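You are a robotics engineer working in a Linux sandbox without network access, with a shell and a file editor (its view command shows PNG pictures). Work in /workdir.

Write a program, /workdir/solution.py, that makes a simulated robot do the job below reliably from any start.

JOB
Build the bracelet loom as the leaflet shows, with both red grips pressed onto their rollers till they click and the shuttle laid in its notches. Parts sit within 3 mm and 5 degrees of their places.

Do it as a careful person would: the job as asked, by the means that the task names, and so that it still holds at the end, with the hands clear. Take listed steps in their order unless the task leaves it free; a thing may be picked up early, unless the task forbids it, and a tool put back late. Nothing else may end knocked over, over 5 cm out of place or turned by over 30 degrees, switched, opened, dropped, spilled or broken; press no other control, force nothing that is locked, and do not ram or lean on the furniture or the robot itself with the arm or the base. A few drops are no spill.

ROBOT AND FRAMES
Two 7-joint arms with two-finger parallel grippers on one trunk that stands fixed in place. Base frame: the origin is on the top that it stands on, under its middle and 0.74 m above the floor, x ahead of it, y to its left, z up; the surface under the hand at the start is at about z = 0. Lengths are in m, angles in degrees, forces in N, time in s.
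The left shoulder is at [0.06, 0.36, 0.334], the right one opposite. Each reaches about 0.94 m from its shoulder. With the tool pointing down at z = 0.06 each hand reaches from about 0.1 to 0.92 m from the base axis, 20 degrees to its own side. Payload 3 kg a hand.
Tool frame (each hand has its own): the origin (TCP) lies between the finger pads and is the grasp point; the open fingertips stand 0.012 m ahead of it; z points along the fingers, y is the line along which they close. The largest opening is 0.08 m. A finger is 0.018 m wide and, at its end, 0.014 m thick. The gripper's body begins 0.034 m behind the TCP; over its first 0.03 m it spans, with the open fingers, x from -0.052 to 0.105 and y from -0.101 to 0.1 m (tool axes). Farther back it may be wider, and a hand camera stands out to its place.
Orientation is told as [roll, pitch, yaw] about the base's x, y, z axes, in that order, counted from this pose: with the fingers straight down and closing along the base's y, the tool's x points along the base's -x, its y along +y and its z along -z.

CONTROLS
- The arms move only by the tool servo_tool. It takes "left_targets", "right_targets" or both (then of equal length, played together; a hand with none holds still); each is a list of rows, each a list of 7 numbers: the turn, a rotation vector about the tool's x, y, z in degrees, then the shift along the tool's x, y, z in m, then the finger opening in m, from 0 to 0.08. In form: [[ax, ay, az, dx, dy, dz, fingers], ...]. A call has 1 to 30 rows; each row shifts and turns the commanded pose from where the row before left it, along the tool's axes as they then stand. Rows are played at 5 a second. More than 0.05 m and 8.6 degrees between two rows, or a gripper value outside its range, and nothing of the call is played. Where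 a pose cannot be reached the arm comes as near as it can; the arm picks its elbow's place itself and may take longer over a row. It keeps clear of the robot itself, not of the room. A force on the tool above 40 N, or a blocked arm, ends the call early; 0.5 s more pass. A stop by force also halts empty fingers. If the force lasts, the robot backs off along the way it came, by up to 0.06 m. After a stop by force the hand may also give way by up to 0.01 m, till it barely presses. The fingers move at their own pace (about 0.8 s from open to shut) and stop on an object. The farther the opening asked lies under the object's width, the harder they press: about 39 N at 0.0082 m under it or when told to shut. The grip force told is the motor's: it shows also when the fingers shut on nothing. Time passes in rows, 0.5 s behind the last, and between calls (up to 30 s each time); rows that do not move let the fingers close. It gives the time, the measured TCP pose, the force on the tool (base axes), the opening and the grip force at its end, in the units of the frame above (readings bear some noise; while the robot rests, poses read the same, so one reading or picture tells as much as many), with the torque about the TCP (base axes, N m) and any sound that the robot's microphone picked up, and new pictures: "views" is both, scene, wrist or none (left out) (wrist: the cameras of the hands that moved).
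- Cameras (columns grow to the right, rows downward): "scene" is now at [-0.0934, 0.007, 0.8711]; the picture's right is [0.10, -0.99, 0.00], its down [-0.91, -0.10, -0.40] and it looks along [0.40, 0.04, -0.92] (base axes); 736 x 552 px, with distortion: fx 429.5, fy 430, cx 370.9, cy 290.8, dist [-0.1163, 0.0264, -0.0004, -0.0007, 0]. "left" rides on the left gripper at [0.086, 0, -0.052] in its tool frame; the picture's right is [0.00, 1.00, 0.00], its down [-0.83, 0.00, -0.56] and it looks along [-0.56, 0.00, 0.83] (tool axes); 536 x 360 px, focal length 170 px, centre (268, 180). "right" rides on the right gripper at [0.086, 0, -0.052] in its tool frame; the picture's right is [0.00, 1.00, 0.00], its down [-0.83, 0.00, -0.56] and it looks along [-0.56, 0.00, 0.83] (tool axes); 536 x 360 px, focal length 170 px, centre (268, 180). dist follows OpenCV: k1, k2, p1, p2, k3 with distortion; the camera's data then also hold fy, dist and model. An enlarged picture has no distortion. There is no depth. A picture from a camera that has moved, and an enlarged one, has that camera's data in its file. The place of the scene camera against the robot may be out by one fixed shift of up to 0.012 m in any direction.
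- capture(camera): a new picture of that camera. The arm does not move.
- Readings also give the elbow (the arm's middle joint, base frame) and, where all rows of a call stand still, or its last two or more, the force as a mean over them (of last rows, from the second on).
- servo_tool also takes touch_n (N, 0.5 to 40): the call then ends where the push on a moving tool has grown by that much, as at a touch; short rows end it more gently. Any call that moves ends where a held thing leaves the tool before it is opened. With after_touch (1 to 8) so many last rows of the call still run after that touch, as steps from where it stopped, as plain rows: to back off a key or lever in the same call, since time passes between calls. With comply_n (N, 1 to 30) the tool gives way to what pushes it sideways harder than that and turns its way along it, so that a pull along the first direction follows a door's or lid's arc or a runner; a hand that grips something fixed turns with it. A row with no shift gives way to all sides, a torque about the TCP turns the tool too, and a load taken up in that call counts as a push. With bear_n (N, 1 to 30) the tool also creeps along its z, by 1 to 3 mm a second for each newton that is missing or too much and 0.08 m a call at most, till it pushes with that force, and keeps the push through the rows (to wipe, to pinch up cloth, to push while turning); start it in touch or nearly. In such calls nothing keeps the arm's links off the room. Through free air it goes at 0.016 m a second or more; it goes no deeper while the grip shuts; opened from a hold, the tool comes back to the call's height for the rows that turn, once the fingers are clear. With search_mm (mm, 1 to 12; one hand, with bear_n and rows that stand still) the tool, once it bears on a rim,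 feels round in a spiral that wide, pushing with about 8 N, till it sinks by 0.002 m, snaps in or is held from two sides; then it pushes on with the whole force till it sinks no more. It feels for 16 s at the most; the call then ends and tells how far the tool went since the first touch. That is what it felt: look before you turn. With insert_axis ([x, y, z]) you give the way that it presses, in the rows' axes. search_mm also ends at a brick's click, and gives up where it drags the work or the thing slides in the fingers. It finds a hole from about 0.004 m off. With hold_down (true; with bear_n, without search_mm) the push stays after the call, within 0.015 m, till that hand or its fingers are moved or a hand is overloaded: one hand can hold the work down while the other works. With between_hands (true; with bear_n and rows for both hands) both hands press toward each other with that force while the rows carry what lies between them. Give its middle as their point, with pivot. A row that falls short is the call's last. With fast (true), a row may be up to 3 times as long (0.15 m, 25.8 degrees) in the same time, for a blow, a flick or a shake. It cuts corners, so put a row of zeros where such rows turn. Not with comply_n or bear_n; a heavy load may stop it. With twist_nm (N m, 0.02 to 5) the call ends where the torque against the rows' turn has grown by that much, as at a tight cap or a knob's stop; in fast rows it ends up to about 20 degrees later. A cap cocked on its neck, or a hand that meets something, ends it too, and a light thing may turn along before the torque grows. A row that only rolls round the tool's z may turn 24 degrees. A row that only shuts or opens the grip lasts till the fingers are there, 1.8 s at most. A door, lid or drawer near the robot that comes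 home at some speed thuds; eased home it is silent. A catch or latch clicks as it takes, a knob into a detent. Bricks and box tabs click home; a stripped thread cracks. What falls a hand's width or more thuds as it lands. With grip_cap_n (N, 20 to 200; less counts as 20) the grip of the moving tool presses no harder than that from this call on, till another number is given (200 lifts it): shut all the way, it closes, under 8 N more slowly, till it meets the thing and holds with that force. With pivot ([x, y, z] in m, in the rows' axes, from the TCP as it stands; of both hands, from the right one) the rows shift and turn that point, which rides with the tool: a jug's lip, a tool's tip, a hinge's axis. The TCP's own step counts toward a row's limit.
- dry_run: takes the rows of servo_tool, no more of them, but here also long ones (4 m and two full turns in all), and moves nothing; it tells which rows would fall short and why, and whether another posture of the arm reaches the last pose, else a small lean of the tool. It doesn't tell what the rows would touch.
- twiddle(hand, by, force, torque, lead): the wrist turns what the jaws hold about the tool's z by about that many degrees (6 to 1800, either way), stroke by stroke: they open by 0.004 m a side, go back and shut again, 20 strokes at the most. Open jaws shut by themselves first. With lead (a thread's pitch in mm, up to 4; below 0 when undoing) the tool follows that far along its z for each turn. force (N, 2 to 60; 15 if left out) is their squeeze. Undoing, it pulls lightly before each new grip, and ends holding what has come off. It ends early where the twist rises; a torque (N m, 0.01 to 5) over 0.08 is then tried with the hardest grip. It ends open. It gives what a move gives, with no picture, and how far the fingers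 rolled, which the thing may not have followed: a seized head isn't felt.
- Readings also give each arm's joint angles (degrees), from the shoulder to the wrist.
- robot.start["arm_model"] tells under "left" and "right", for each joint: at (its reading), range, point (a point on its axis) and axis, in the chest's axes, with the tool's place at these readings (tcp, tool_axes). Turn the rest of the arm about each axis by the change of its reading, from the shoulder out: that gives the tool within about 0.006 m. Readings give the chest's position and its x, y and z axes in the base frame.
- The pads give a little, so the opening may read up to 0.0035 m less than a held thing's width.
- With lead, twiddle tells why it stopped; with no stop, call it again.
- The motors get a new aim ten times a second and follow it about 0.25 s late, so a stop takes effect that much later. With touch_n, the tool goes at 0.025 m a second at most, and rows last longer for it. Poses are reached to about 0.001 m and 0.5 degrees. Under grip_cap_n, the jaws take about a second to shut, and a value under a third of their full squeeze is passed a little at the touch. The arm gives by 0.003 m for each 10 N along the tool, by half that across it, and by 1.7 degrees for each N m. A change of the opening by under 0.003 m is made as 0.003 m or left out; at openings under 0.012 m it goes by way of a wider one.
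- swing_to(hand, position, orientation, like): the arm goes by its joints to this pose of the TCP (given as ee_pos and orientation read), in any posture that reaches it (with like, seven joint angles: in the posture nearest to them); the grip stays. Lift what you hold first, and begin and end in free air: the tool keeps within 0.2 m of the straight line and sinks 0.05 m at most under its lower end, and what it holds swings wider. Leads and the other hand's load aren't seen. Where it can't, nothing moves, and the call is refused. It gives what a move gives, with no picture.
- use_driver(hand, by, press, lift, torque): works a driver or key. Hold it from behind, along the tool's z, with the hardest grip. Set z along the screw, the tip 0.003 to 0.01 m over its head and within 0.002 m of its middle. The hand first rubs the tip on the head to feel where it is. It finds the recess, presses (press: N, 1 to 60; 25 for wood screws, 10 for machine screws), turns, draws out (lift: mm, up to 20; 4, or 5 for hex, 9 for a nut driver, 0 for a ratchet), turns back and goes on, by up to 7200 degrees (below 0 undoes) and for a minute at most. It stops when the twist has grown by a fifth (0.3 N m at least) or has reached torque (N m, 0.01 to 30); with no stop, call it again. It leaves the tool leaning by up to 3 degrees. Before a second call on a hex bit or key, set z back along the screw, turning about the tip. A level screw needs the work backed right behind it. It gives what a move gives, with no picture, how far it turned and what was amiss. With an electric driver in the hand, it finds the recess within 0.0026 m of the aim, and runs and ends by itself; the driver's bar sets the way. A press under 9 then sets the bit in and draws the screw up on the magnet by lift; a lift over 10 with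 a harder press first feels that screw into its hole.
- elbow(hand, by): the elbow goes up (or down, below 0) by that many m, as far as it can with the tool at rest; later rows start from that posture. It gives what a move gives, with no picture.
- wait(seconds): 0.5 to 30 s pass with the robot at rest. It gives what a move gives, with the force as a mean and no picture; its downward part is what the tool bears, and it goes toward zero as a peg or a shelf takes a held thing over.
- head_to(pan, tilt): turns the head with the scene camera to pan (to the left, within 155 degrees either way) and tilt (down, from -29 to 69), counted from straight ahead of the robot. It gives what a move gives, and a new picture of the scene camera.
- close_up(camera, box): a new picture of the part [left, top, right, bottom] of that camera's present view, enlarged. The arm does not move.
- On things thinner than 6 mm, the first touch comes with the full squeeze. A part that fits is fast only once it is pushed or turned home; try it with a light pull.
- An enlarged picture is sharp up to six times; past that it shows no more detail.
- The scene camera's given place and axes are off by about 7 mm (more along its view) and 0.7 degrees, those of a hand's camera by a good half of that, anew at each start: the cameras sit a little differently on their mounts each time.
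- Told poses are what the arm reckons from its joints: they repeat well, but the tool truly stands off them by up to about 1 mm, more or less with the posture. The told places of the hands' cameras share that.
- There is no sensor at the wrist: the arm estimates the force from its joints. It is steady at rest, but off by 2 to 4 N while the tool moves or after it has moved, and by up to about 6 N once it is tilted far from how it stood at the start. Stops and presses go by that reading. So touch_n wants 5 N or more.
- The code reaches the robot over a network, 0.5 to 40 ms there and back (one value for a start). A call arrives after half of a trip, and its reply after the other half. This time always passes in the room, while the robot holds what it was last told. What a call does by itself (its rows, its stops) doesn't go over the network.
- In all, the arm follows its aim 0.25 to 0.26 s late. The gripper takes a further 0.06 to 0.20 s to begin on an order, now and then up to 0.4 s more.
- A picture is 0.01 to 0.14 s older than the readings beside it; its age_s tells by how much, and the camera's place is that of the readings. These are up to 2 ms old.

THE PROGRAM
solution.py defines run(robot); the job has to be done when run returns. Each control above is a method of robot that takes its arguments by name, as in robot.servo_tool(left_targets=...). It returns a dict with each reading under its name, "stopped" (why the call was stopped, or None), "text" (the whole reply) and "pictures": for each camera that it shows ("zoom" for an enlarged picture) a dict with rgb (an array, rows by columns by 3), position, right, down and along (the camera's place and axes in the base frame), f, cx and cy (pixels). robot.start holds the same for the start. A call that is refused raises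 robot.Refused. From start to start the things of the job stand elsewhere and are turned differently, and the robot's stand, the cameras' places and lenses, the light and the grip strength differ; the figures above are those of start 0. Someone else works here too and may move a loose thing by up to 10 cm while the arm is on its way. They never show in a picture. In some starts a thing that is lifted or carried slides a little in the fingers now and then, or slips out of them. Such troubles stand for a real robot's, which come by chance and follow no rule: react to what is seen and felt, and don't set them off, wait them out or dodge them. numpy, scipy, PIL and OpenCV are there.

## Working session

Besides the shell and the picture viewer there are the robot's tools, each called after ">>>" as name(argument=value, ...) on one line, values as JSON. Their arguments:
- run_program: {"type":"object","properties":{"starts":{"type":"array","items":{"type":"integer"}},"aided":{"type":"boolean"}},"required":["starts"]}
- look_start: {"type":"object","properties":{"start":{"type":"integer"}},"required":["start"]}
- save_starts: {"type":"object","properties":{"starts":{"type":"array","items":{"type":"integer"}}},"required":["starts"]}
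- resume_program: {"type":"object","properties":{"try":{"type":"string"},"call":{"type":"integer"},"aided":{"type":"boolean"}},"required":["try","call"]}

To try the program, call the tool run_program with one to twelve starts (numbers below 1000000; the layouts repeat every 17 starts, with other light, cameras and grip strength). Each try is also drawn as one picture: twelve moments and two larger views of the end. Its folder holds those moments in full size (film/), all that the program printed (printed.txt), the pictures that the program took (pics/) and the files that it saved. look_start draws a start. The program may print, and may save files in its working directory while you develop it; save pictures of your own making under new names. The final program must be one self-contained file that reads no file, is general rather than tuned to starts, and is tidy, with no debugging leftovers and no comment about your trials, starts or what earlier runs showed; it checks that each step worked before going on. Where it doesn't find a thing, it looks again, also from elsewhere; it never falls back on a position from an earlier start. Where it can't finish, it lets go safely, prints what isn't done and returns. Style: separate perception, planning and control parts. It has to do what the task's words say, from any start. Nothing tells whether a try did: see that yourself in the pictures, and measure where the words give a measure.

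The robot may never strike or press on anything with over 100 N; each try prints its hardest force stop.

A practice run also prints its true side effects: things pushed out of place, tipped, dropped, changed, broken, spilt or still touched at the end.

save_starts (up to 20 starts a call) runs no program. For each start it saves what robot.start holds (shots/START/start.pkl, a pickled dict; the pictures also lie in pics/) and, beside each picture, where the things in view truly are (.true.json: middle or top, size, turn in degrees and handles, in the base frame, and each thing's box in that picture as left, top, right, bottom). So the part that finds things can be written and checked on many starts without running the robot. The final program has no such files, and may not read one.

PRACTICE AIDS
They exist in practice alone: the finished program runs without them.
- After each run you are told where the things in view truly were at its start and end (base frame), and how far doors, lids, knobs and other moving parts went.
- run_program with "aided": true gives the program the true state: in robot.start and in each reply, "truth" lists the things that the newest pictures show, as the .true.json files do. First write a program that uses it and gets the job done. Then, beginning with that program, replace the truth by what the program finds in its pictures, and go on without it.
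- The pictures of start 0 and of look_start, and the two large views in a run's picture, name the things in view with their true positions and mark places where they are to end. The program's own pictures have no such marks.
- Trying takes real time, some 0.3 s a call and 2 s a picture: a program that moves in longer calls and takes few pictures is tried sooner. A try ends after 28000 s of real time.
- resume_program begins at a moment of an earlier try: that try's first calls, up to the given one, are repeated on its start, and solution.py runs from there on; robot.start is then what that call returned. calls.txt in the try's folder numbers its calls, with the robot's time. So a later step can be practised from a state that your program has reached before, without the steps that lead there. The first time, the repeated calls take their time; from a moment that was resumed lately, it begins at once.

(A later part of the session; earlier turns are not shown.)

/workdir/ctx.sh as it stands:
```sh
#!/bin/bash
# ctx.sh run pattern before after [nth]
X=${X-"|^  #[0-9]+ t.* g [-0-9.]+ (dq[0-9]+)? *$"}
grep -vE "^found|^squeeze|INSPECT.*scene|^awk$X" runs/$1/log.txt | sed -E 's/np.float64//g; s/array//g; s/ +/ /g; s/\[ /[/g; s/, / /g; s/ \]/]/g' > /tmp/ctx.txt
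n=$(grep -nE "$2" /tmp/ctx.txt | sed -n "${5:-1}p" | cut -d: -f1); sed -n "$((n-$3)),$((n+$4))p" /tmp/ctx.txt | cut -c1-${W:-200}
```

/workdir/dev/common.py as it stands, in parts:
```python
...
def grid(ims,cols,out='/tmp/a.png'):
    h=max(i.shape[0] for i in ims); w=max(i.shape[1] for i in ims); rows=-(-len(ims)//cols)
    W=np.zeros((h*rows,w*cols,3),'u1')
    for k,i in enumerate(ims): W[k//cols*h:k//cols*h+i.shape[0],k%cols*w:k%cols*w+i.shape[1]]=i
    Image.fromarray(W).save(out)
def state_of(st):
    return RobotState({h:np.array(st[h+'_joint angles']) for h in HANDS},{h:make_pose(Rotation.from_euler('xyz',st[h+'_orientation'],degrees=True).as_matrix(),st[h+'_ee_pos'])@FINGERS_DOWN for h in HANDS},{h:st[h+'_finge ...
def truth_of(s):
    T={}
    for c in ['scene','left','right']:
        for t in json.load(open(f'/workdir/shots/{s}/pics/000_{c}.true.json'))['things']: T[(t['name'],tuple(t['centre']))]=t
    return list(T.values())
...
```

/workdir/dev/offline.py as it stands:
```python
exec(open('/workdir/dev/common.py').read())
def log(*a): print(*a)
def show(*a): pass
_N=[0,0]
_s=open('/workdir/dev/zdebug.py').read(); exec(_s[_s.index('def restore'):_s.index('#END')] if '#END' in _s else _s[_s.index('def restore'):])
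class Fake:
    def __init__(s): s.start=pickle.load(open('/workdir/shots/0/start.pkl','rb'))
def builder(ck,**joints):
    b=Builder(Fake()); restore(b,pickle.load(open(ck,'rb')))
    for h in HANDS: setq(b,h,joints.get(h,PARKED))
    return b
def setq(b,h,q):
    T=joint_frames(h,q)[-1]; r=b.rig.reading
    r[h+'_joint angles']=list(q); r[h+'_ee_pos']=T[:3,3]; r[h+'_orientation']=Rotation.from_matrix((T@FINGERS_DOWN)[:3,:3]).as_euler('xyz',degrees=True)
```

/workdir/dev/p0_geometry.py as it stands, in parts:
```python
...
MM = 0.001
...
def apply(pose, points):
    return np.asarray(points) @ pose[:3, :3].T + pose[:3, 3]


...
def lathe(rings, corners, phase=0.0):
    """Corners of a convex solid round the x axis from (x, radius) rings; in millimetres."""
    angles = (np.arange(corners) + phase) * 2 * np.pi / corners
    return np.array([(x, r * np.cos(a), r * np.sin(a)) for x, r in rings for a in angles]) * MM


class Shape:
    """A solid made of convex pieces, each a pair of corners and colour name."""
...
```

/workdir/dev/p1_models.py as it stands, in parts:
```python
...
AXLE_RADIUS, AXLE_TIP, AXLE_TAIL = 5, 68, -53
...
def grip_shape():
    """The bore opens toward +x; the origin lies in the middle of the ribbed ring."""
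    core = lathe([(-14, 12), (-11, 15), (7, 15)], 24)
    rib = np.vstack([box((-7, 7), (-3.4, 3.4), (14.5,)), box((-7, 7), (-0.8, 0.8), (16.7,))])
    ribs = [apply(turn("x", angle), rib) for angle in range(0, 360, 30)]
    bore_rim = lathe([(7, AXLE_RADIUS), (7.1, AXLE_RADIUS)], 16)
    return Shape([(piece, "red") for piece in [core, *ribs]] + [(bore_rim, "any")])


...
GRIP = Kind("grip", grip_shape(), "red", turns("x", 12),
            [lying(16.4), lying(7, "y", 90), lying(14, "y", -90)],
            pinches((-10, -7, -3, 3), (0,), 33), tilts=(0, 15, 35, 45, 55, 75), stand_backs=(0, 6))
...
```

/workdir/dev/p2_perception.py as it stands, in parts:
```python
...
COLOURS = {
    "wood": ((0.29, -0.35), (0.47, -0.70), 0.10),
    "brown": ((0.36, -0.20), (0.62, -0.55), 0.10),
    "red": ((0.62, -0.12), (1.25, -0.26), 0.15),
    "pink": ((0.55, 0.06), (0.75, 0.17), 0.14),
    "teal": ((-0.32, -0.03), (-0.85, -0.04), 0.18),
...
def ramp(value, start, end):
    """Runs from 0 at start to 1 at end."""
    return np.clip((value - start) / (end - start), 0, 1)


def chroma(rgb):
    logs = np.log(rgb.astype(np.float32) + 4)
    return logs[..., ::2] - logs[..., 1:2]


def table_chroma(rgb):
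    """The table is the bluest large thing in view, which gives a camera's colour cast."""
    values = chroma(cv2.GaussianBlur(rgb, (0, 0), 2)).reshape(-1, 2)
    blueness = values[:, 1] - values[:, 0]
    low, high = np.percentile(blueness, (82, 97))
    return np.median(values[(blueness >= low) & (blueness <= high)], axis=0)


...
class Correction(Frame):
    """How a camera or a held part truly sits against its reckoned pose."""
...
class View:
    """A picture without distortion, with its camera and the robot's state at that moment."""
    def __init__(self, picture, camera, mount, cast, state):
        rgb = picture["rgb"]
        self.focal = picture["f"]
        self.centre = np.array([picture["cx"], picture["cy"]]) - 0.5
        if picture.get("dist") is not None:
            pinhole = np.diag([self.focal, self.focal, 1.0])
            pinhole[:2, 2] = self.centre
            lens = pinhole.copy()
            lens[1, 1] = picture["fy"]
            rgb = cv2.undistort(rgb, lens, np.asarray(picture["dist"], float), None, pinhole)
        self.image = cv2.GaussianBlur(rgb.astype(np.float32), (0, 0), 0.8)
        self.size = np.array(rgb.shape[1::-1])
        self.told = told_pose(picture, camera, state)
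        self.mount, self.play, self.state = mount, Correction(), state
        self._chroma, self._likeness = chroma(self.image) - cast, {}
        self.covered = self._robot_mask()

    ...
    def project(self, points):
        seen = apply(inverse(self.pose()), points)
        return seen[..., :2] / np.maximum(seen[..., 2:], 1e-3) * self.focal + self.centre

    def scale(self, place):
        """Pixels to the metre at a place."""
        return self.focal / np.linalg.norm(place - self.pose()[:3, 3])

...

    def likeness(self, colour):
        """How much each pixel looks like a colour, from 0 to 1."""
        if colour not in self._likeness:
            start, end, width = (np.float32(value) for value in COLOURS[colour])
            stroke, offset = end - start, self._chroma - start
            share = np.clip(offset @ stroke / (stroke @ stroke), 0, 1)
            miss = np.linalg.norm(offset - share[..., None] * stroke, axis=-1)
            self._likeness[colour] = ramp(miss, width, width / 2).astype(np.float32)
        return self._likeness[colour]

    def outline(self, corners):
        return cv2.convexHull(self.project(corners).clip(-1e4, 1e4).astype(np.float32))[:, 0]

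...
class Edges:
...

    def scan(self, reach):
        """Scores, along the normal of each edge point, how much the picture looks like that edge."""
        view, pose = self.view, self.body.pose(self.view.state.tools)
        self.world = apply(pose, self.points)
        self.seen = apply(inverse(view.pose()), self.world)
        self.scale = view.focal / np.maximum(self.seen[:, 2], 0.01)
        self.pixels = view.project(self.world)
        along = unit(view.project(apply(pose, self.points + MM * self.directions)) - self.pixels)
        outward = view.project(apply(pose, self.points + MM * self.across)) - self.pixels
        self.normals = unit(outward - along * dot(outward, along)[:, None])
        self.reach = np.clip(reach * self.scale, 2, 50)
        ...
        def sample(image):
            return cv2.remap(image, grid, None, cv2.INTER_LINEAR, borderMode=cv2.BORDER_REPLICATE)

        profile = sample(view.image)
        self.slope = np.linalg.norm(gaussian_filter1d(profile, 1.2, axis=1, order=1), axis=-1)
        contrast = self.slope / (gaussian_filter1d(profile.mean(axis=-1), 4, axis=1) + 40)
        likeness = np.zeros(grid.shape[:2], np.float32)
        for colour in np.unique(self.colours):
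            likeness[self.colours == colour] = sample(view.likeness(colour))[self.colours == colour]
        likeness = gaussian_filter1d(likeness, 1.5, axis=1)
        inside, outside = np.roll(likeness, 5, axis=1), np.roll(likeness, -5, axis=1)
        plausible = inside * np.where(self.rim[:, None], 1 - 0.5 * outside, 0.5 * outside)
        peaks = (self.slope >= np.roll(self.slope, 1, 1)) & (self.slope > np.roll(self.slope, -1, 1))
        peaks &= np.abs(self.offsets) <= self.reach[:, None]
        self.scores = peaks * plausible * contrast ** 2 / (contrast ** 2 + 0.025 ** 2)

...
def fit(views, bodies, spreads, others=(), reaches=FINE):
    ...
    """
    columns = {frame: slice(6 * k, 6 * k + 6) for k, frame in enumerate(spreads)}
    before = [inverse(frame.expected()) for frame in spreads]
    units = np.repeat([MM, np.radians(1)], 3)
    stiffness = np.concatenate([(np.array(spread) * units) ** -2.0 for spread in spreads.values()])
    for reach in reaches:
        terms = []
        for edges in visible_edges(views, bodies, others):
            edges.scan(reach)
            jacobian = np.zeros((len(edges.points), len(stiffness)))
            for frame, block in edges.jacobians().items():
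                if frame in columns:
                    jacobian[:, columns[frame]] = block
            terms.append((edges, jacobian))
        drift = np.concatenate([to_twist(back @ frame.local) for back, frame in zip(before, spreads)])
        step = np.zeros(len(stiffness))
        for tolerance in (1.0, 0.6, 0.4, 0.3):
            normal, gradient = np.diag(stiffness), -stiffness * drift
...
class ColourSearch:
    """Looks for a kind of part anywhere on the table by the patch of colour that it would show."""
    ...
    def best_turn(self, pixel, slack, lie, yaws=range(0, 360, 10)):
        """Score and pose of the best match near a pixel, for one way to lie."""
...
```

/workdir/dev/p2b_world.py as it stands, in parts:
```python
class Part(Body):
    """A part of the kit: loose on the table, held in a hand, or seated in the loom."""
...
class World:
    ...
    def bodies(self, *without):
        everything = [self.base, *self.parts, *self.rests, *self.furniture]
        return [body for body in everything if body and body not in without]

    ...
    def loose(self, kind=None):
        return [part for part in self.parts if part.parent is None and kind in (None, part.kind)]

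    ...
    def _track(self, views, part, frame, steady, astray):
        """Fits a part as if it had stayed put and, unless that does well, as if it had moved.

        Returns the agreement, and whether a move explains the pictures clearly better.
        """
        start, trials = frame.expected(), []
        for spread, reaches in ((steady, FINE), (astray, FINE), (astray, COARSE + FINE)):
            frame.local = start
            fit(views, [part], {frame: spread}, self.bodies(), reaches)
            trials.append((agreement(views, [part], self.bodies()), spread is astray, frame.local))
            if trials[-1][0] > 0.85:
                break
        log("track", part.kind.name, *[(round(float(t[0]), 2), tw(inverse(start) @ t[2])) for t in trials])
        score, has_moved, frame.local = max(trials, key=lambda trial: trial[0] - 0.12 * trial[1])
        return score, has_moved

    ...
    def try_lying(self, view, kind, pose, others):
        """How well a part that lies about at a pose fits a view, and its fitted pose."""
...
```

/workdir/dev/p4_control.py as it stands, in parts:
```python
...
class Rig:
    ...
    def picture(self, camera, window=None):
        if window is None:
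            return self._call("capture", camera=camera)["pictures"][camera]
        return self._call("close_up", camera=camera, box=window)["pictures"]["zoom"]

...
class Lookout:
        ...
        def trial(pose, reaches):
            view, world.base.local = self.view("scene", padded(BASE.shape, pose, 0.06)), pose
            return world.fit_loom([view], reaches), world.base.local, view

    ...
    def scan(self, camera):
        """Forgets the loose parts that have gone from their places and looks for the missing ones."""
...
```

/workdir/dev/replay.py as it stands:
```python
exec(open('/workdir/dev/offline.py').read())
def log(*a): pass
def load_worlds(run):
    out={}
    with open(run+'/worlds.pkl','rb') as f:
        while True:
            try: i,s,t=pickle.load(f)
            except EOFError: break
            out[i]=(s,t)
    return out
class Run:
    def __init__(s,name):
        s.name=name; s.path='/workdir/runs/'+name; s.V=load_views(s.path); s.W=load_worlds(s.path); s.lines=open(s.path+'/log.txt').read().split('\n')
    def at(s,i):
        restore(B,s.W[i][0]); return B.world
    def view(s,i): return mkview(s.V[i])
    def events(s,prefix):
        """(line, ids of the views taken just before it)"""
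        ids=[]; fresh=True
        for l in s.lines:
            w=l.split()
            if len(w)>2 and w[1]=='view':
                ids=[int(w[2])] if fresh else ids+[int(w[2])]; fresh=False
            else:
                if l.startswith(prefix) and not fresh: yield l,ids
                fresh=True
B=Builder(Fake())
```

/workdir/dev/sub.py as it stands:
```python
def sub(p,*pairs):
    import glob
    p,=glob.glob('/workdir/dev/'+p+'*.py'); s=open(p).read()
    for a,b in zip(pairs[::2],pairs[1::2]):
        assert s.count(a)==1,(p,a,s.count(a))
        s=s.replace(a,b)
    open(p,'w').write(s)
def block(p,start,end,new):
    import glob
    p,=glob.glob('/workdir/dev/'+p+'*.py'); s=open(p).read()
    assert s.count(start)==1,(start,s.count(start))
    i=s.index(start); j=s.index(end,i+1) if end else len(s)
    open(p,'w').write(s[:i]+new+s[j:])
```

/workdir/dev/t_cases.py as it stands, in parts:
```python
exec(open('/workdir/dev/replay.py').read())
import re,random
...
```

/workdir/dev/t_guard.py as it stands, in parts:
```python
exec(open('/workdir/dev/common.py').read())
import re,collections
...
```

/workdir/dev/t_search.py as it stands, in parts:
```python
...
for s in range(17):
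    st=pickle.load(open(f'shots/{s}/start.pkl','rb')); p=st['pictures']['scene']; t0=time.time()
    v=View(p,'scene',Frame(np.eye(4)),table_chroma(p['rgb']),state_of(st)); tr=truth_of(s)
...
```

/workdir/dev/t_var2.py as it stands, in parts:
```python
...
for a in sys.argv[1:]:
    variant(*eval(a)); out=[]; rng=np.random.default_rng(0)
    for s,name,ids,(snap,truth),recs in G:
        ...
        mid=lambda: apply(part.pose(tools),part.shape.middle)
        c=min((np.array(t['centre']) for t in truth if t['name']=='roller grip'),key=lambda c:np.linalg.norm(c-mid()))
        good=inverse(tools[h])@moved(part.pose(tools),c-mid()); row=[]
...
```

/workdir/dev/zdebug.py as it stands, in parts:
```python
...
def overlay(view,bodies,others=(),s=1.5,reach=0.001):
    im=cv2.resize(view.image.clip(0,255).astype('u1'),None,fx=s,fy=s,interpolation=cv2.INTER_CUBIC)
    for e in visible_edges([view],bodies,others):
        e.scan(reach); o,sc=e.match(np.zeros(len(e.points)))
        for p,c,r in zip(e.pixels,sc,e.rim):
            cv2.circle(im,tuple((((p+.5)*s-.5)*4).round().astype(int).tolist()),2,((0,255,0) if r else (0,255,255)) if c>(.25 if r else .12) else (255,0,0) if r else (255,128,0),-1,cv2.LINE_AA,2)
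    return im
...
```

View /tmp/a.png

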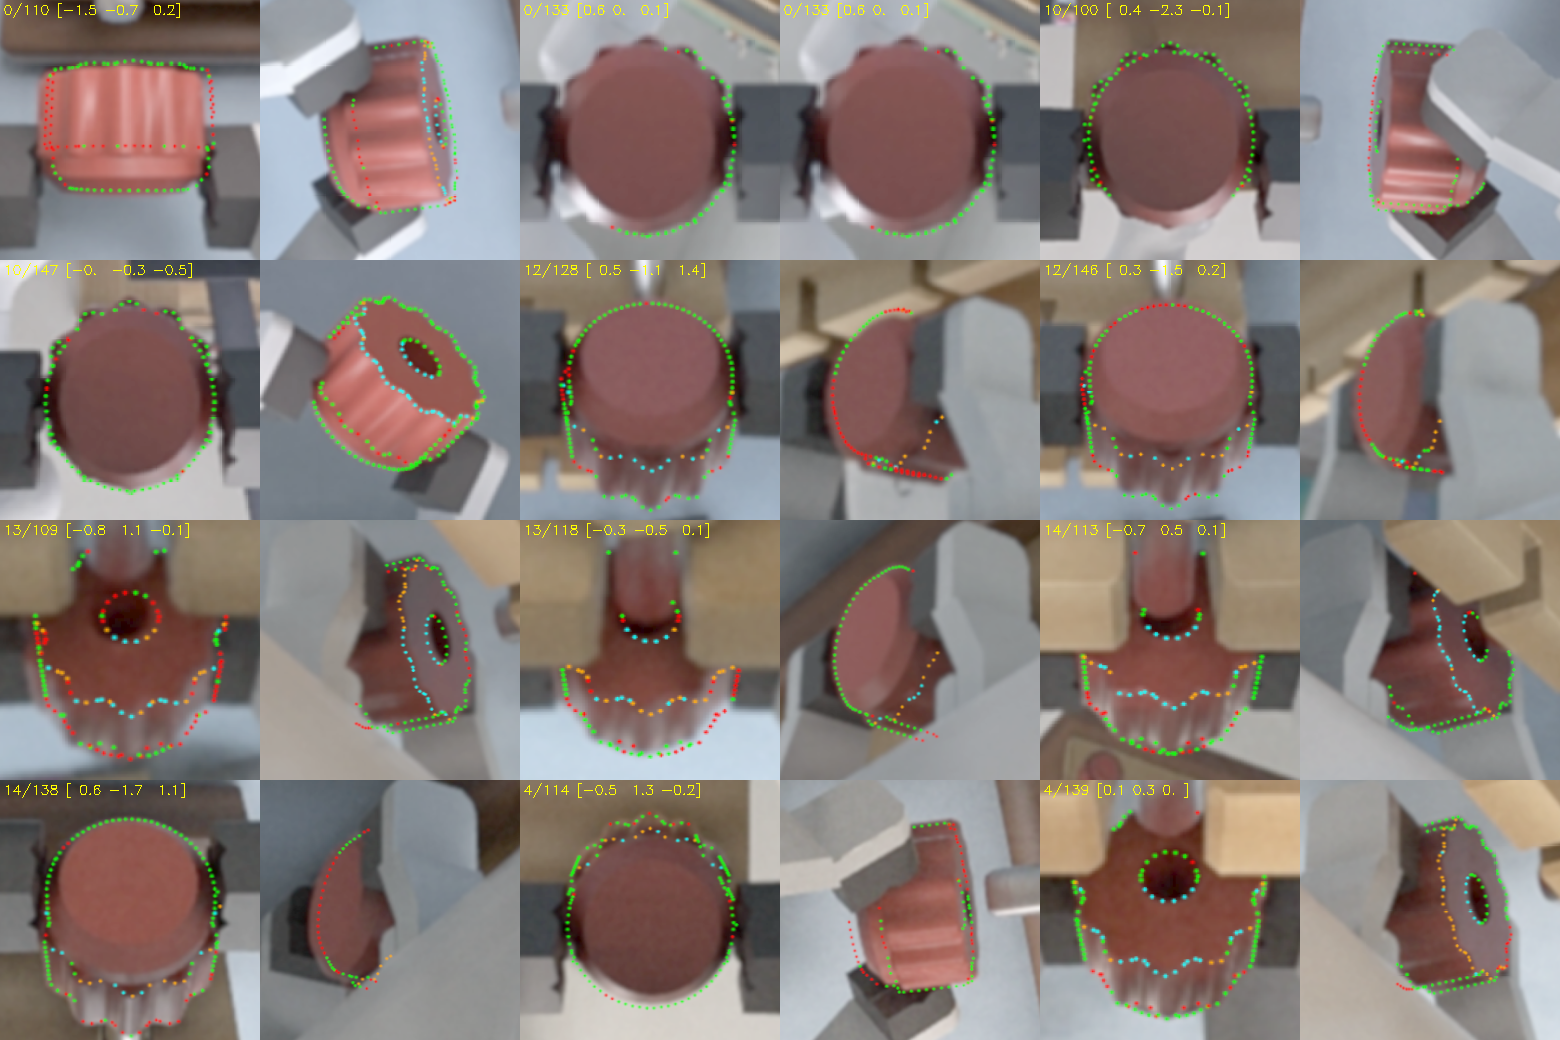

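```bash
cd /workdir; cat > /tmp/e.py <<'E'
exec(open('dev/sub.py').read())
block('p2_','    def likeness(self, colour):','    def outline(self','''    def likeness(self, colour, leeway=1.0):
        """How much each pixel looks like a colour, from 0 to 1."""
        if colour not in self._misses:
            start, end, width = (np.float32(value) for value in COLOURS[colour])
            stroke, offset = end - start, self._chroma - start
            share = np.clip(offset @ stroke / (stroke @ stroke), 0, 1)
            self._misses[colour] = np.linalg.norm(offset - share[..., None] * stroke, axis=-1) / width
        return ramp(self._misses[colour] / leeway, 1, 0.5).astype(np.float32)

''')
sub('p2_','''        self._chroma, self._likeness = chroma(self.image) - cast, {}
''','''        self._chroma, self._misses = chroma(self.image) - cast, {}
        self.shade_leeway = 1.25 + 4 * ramp(self.image.mean(axis=-1), 75, 15) ** 2
''','''"brown": ((0.36, -0.20), (0.62, -0.55), 0.10)''','''"brown": ((0.30, -0.14), (0.60, -0.51), 0.10)''',
'''    def scan(self, reach):
        """Scores, along the normal of each edge point, how much the picture looks like that edge."""
''','''    def scan(self, reach, off_colour=0.1):
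        """Scores, along the normal of each edge point, how much the picture looks like that edge.

        Sheen can hide a part's colour, so an edge of another colour still counts as off_colour.
        """
''','''            likeness[self.colours == colour] = sample(view.likeness(colour))[self.colours == colour]
        likeness = gaussian_filter1d(likeness, 1.5, axis=1)
''','''            rows = self.colours == colour
            likeness[rows] = sample(view.likeness(colour, view.shade_leeway))[rows]
        likeness = off_colour + (1 - off_colour) * gaussian_filter1d(likeness, 1.5, axis=1)
''','''            edges.scan(reach)
''','''            edges.scan(reach, 0.3 * ramp(reach, 6 * MM, 2.5 * MM))
''')
sub('p2b','''key=lambda trial: trial[0] - 0.12 * trial[1])''','''key=lambda trial: trial[0] - trial[1] * (0.36 - 0.3 * trial[0]))''')
E
python /tmp/e.py; sed -i 's/    variant(\*eval(a)); /    a=="-" or variant(*eval(a)); /' dev/t_var.py dev/t_var2.py; (python dev/t_var.py - > /tmp/o1 & python dev/t_var2.py - > /tmp/o2; wait); cat /tmp/o1 /tmp/o2;  ./ctx.sh 025_start10 SETBACK 16 14;  ./ctx.sh 025_start10 "SETBACK.*reach" 7 0;
```

```text
-
   loom [0.51 0.6  0.66 0.74 0.81 0.86 0.91 0.96]
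   wrong [0.13 0.17 0.18 0.22 0.27 0.31 0.38 0.53]
   play [0.   0.5  0.67 0.91 1.52 1.99 2.52 5.  ]
   held [0.4  0.53 0.66 0.7  0.77 0.86 0.92 0.96]
   wrong [0.14 0.15 0.18 0.23 0.32 0.39 0.49 0.63]
   off [0.2  0.28 0.37 0.6  0.91 1.61 2.67 4.64]
   [('12', 159, [0.57, 0.4]), ('4', 188, [0.87, 0.47]), ('13', 118, [0.71, 0.51]), ('12', 130, [0.51, 0.78]), ('12', 123, [0.53, 0.77]), ('14', 140, [0.66, 0.56]), ('12', 139, [0.62, 0.69])]
- 31 
 mean [-0.08 -0.36 -0.13 -0.04  0.75 -0.04 -0.56 -0.08  0.6   0.74] 
 std [0.61 1.36 0.65 0.16 0.1  0.73 1.59 0.8  4.68 0.11] 
 max [ 1.64  3.27  1.69  0.48  0.88  1.7   4.88  2.52 16.55  0.89] [0.402 0.384]
track grip (0.91 ([-0.17 0.02 -0.22 -0.  0.05 0.01]))
 #331 t501.8 servo_tool left 20 {'touch_n': 7} [0.3001 -0.2604 0.0173] [-0.1 -0.1 120.2] F [-1.1 0.8 -0.8] M [-0.08 -0.1 0.02] g 0.0323 STOP stopped in row 17 (left hand): touch 
put [0.62 0.13 -0.12 0.1 -0.15 -0.19]
 #336 view 120 scene
scene loom [0.78] [-0.07 0.02 -0.05 -0. 0. -0.03]
track side (0.93 ([0.33 -0.21 -0.26 -0.4  -0.33 0.45]))
track side (0.93 ([-0.59 -0.13 -0.25 0.05 -0.47 -0.13]))
track roller (0.82 ([-0.05 0.23 1.79 -67.05 0.02 -0.01])) (0.33 ([-6.08 0.92 -2.48 -0.24 1.12 0.45])) (0.78 ([-1.32 0.08 5.56 -5.63 -1.01 -0.38]))
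track roller (0.89 ([-0.98 0.24 0.21 -18.94 0.02 -0.27]))
track grip (0.68 ([-0.42 0.09 0.01 18.85 -0.15 -0.])) (0.6 ([1.69 2.19 4.88 16.43 -3.55 0.08])) (0.7 ([0.71 0.92 2.95 10.13 -22.95 -0.86]))
 #337 view 121 scene
CHECKPOINT 337 cpu 349
===== left grip left 6.3 lean 45
 #341 view 122 left
confirm grip 0.64 [0. -0.5 0.5 -0.26 0. 0.]
identified 0.81 [-7. -1.07 -0.5 -0. -90.3 -155.71]
SETBACK the grip has been moved
 #346 view 123 scene
scene loom [0.77] [0.05 -0.07 -0.01 0. -0. -0.04]
track side (0.93 ([0.34 -0.19 -0.29 -0.38 -0.33 0.45]))
track side (0.93 ([-0.59 -0.14 -0.26 0.04 -0.49 -0.12]))
track roller (0.81 ([-0.01 0.27 1.5  -66.03 0.01 -0.01])) (0.34 ([-6.4  0.77 -2.19 0.1  1.58 0.69])) (0.86 ([0.47 2.52 -3.43 -20.48 2.78 1.86]))
track roller (0.88 ([-1.  0.22 0.19 -18.47 0.03 -0.26]))
track grip (0.66 ([-0.42 0.09 0.02 18.72 -0.13 -0.01])) (0.61 ([1.57 2.07 4.6  16.55 -3.33 -0.04])) (0.69 ([0.73 0.96 2.98 9.88 -21.43 -1.18]))
 #347 view 124 scene
CHECKPOINT 347 cpu 358
===== left grip right 11.3 lean 35
 #351 view 125 right
confirm grip 0.63 [0. 0.39 5.1 -2.33 0. 0.]
identified 0.9 [-7. 0.58 0.85 0. 90.33 155.69]
SETBACK the grip has been moved
track comb (0.89 ([0.08 0.33 0.17 0.11 0.05 -0.07]))
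track heddle (0.91 ([0.24 0.59 0.06 0.54 0.11 0.02]))
 #605 view 203 scene
CHECKPOINT 605 cpu 480
===== shuttle right 3.6 lean 0
 #608 swing_to REFUSED swing_to was refused: it found no way there; nothing moved
 #609 t986.6 servo_tool right 9 [0.255 0.2995 0.0984] [0.3 -0.3 -104.7] F [-1.2 0.9 0.8] M [-0.11 -0.16 -0.04] g 0.0474 {'right hand out of reach approached as far as the arm can': "row 9 (row 9: the 
SETBACK the right hand was stopped: out of reach
```

```bash
cd /workdir; cat > /tmp/t6.py <<'E'
exec(open('/workdir/dev/replay.py').read())
ims=[]
for name in ['025_start10','025_start12','025_start13','025_start0']:
  r=Run(name); n=0
  for l,ids in r.events('confirm grip'):
    k=r.lines.index(l)
    if not any(x.startswith('SETBACK') for x in r.lines[k:k+3]) or n>1: continue
    n+=1; i=ids[-1]; w=r.at(i); v=r.view(i); p=min(w.loose(GRIP),key=lambda p:np.linalg.norm(v.project(p.local[:3,3])-v.size/2))
    t=[t for t in r.W[i][1] if t['name']=='roller grip']; t=min(t,key=lambda t:np.linalg.norm(t['centre']-p.local[:3,3])) if t else None
    mid=apply(p.local,p.shape.middle); print(name,i,'model',mid,p.local[2,0].round(1),'truth',t and (t['centre'],t.get('tilt')))
    others=w.bodies(p,*w.rests); s=ColourSearch(v,GRIP,others); o=[]
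    for lie in GRIP.lies:
        sc,T=s.best_turn(v.project(mid),int(.02*v.scale(mid))+2,lie); a,T=w.try_lying(v,GRIP,T,others); o.append((round(sc,2),round(float(a),2)))
        if lie is not GRIP.lies[2]: ims.append(cv2.resize(overlay(v,[Part(GRIP,T)],others,1.5)[60:480,200:620],(260,260),interpolation=cv2.INTER_AREA))
    print('   ',round(w.try_lying(v,GRIP,p.local,others)[0],2),o)
grid(ims,6)
E
python /tmp/t6.py
```

```text
025_start10 122 model [ 0.3  -0.26  0.01] -1.0 truth ([0.3, -0.261, 0.011], 0)
    0.61 [(0.77, 0.4), (1.0, 0.62), (0.96, 0.81)]
025_start10 125 model [ 0.299 -0.261  0.011] 1.0 truth ([0.3, -0.261, 0.011], 0)
    0.61 [(0.83, 0.42), (0.94, 0.92), (0.88, 0.6)]
025_start12 40 model [ 0.205 -0.251  0.01 ] -1.0 truth ([0.206, -0.251, 0.011], 0)
    0.69 [(0.73, 0.3), (1.0, 0.68), (0.98, 0.81)]
025_start12 115 model [0.177 0.06  0.016] 0.0 truth ([0.178, 0.061, 0.016], 90)
    0.57 [(0.98, 0.89), (0.79, 0.54), (0.93, 0.71)]
025_start13 92 model [ 0.236 -0.436  0.01 ] -1.0 truth ([0.236, -0.435, 0.011], 0)
    0.67 [(0.79, 0.45), (1.0, 0.66), (0.96, 0.79)]
025_start13 101 model [0.198 0.038 0.016] 0.0 truth ([0.199, 0.039, 0.016], 90)
    0.57 [(0.98, 0.89), (0.77, 0.49), (0.92, 0.7)]
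025_start0 126 model [ 0.15  -0.112  0.01 ] -1.0 truth ([0.152, -0.18, 0.011], 0)
    0.0 [(0.0, 0.0), (0.0, 0.0), (0.0, 0.0)]
```

View /tmp/a.png

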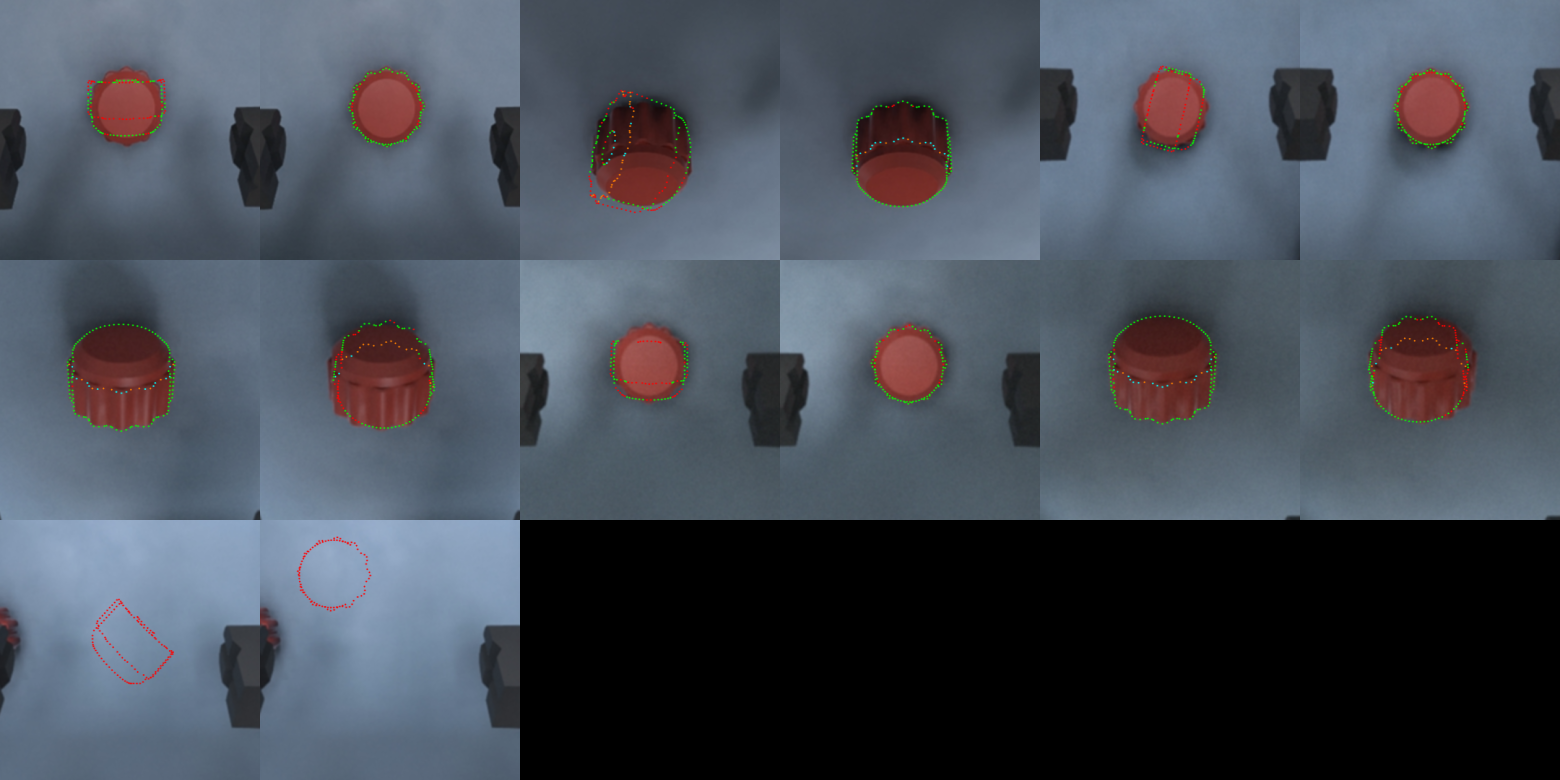

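```bash
cd /workdir; cat > /tmp/e.py <<'E'
exec(open('dev/sub.py').read())
sub('p1_','''    bore_rim = lathe([(7, AXLE_RADIUS), (7.1, AXLE_RADIUS)], 16)
    return Shape([(piece, "red") for piece in [core, *ribs]] + [(bore_rim, "any")])
''','''    cap = lathe([(-14.1, 12), (-14, 12)], 24)
    # The bore's rim tells the two ends apart, so its edge counts threefold.
    bore_rims = [(lathe([(7, AXLE_RADIUS), (7.1, AXLE_RADIUS)], 16), "any")] * 3
    return Shape([(piece, "red") for piece in [core, cap, *ribs]] + bore_rims)
''')
E
python /tmp/e.py; python /tmp/t6.py; sed -i 's/|^awk\$X/|^awk|^track (side|roller|comb|heddle)|^scene loom|scene$|^CHECK$X/' ctx.sh; grep -h "out of reach appr" runs/025_*/log.txt | cut -c1-400; ./ctx.sh 025_start6 "SETBACK.*row 2" 6 22; ./ctx.sh 025_start14 "SETBACK" 5 0
```

```text
025_start10 122 model [ 0.3   -0.26   0.011] -1.0 truth ([0.3, -0.261, 0.011], 0)
    0.76 [(0.76, 0.26), (1.0, 0.76), (0.96, 0.63)]
025_start10 125 model [ 0.299 -0.261  0.011] 1.0 truth ([0.3, -0.261, 0.011], 0)
    0.55 [(0.83, 0.48), (0.94, 0.92), (0.88, 0.52)]
025_start12 40 model [ 0.205 -0.251  0.01 ] -1.0 truth ([0.206, -0.251, 0.011], 0)
    0.77 [(0.73, 0.31), (1.0, 0.77), (0.98, 0.62)]
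025_start12 115 model [0.176 0.06  0.016] 0.0 truth ([0.178, 0.061, 0.016], 90)
    0.53 [(0.98, 0.89), (0.8, 0.53), (0.93, 0.65)]
025_start13 92 model [ 0.236 -0.436  0.011] -1.0 truth ([0.236, -0.435, 0.011], 0)
    0.77 [(0.79, 0.42), (1.0, 0.77), (0.96, 0.64)]
025_start13 101 model [0.198 0.038 0.016] 0.0 truth ([0.199, 0.039, 0.016], 90)
    0.53 [(0.98, 0.88), (0.77, 0.5), (0.93, 0.63)]
025_start0 126 model [ 0.15  -0.112  0.01 ] -1.0 truth ([0.152, -0.18, 0.011], 0)
    0.0 [(0.0, 0.0), (0.0, 0.0), (0.0, 0.0)]
===== left comb right 2.0 lean 0
 #495 view 167 right
confirm comb 0.92 [0.44 -0.57 0. 0. 0. -0.32]
 #497 view 168 right
confirm comb 0.96 [-0.13 0.01 0. 0. 0. 0.07]
 #499 t751.4 servo_tool right 2 {'touch_n': 7} [0.3997 -0.1943 0.0438] [0.1 0.1 92.2] F [-1.3 0.7 1.0] M [-0.03 -0.03 -0.03] g 0.0279 STOP stopped in row 2 (right hand): touch 
SETBACK the right hand was stopped: stopped in row 2 (right hand): the force on the tool changed by as much as was asked; the commanded pose now lies on the row's line as far along as the tool got
track grip (0.81 ([-0.48 -0.07 -0.1  -12.76 -0.52 -0.11])) (0.72 ([0.8  -3.21 4.99 -11.13 -3.54 -2.36])) (0.71 ([0.63 -2.31 3.45 -7.86 -4.82 -0.69]))
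track grip (0.83 ([0.07 0.19 0.12 0.24 -0.06 -0.11])) (0.7 ([1.49 -2.15 7.68 0.43 -2.93 -0.24])) (0.67 ([1.91 -2.54 9.09 2.32 -19.07 -5.51]))
===== left comb left 2.2 lean 0
 #508 view 171 left
confirm comb 0.94 [0.27 0.36 0. 0. 0. 0.07]
 #510 view 172 left
confirm comb 0.96 [0.05 0.1 0. 0. 0. 0.04]
 #512 t772.7 servo_tool left 2 {'touch_n': 7} [0.3994 -0.1951 0.0444] [-0.1 -0.1 -88.0] F [0.8 -1.0 1.1] M [0.06 0.1 0.01] g 0.0284 STOP stopped in row 2 (left hand): touch 
SETBACK the left hand was stopped: stopped in row 2 (left hand): the force on the tool changed by as much as was asked; the commanded pose now lies on the row's line as far along as the tool got
track grip (0.84 ([-0.44 -0.08 -0.06 -12.72 -0.39 -0.05])) (0.72 ([0.72 -3.02 4.8  -11.19 -3.09 -2.58])) (0.73 ([0.46 -2.26 3.12 -6.39 -23.77 -16.06]))
track grip (0.83 ([0.05 0.16 0.11 0.4  -0.06 -0.12])) (0.7 ([1.59 -2.39 8.35 0.24 -3.08 -0.46])) (0.65 ([1.8  -2.84 9.69 1.09 -26.79 -8.68]))
===== left comb left 3.5 lean 0
 #522 view 175 left
confirm comb 0.94 [-0.48 0.55 0. 0. 0. -0.06]
 #524 view 176 left
confirm comb 0.94 [0.18 -0.16 0. 0. 0. 0.04]
 #532 view 177 left
deliver comb left (0.1 'lean' 0 '')
 #538 view 178 left
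 #539 view 179 right
loom 0.82 base [-0.4 -0.51 -0.24 0.03 0.03 0.03] play [-0.33 -0.08 1.05 0.06 0.04 -0.08]
 #542 view 180 left
 #250 view 95 right
loom 0.81 base [-0.06 -0.02 -0.17 0.02 -0.01 -0.05] play [-0.16 -0.07 -0.77 0.08 0.16 0.26]
INSPECT left roller ['left' 'right'] 0.84 [0.56 -0.07 0.13 -4.63 -0.11 -0.34]
===== left grip right 9.5 lean 55
 #256 t424.0 swing_to right 0 [0.477 -0.2923 0.1108] [4.5 52.1 -24.0] F [1.6 -1.0 0.5] M [-0.18 -0.28 0.51] g 0.0549 dq5 STOP stopped (right hand): the arm was blocked; the commanded pose is now the m
SETBACK the right arm was stopped: stopped (right hand): the arm was blocked; the commanded pose is now the measured one
```

```bash
cd /workdir; grep -h -o "row [0-9]* (row.*" runs/025_*/log.txt | cut -c1-250; for r in runs/025_start{0,6,8,10,14}; do grep -A14 "===== .* comb" $r/log.txt | grep -E "servo_tool [a-z]+ 3 " | grep -E " 0\.0[34][0-9]*\]" | sed -E 's/.*\[[-0-9.]+, [-0-9.]+, (0\.0[0-9]+)\] (\[[^]]*\]) F (\[[^]]*\]).*/\1 \3/' | tr '\n' ' '; echo; done
cat > /tmp/t7.py <<'E'
exec(open('/workdir/dev/common.py').read())
ims=[]
for s in range(17):
    st=pickle.load(open(f'shots/{s}/start.pkl','rb')); p=st['pictures']['scene']; v=View(p,'scene',Correction(),table_chroma(p['rgb']),state_of(st))
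    X,Y=np.meshgrid(np.linspace(1.0,-.2,160),np.linspace(1,-1,266),indexing='ij'); px=v.project(np.stack([X,Y,0*X],-1)).astype('f4')
    im=cv2.remap(v.image,px,None,cv2.INTER_LINEAR).astype('u1'); L=[t for t in truth_of(s) if t['name']=='leaflet'][0]
    y=int((1-L['centre'][0]-.04)/1.2*160); cv2.line(im,(0,y),(265,y),(255,0,0)); cv2.putText(im,f"{s} {L['centre'][0]}",(3,12),0,.45,(255,255,0)); ims.append(im)
grid(ims,6)
E
python /tmp/t7.py
```

```text
row 9 (row 9: the arm would meet the robot's body; short by 0.015 m and 2.0 degrees)"}
row 8 (row 8: the arm would meet the robot's body; short by 0.014 m and 0.0 degrees)"}
row 3 (row 3: the arm would meet the other arm; short by 0.009 m and 1.0 degrees)'}
0.0393 [-0.2, 0.4, -0.2] 0.0438 [1.0, -2.4, 2.7] 
0.0392 [-0.7, -1.0, 0.1] 0.0437 [-0.3, -1.1, 1.5] 
0.039 [0.9, -1.5, -0.1] 0.0435 [-0.4, -0.4, -0.7] 
0.0389 [-0.7, -0.4, 0.7] 0.0441 [-1.2, 0.2, 2.5] 
0.0392 [-1.2, -1.0, 1.2] 0.0434 [-1.0, -0.9, 4.1] 
```

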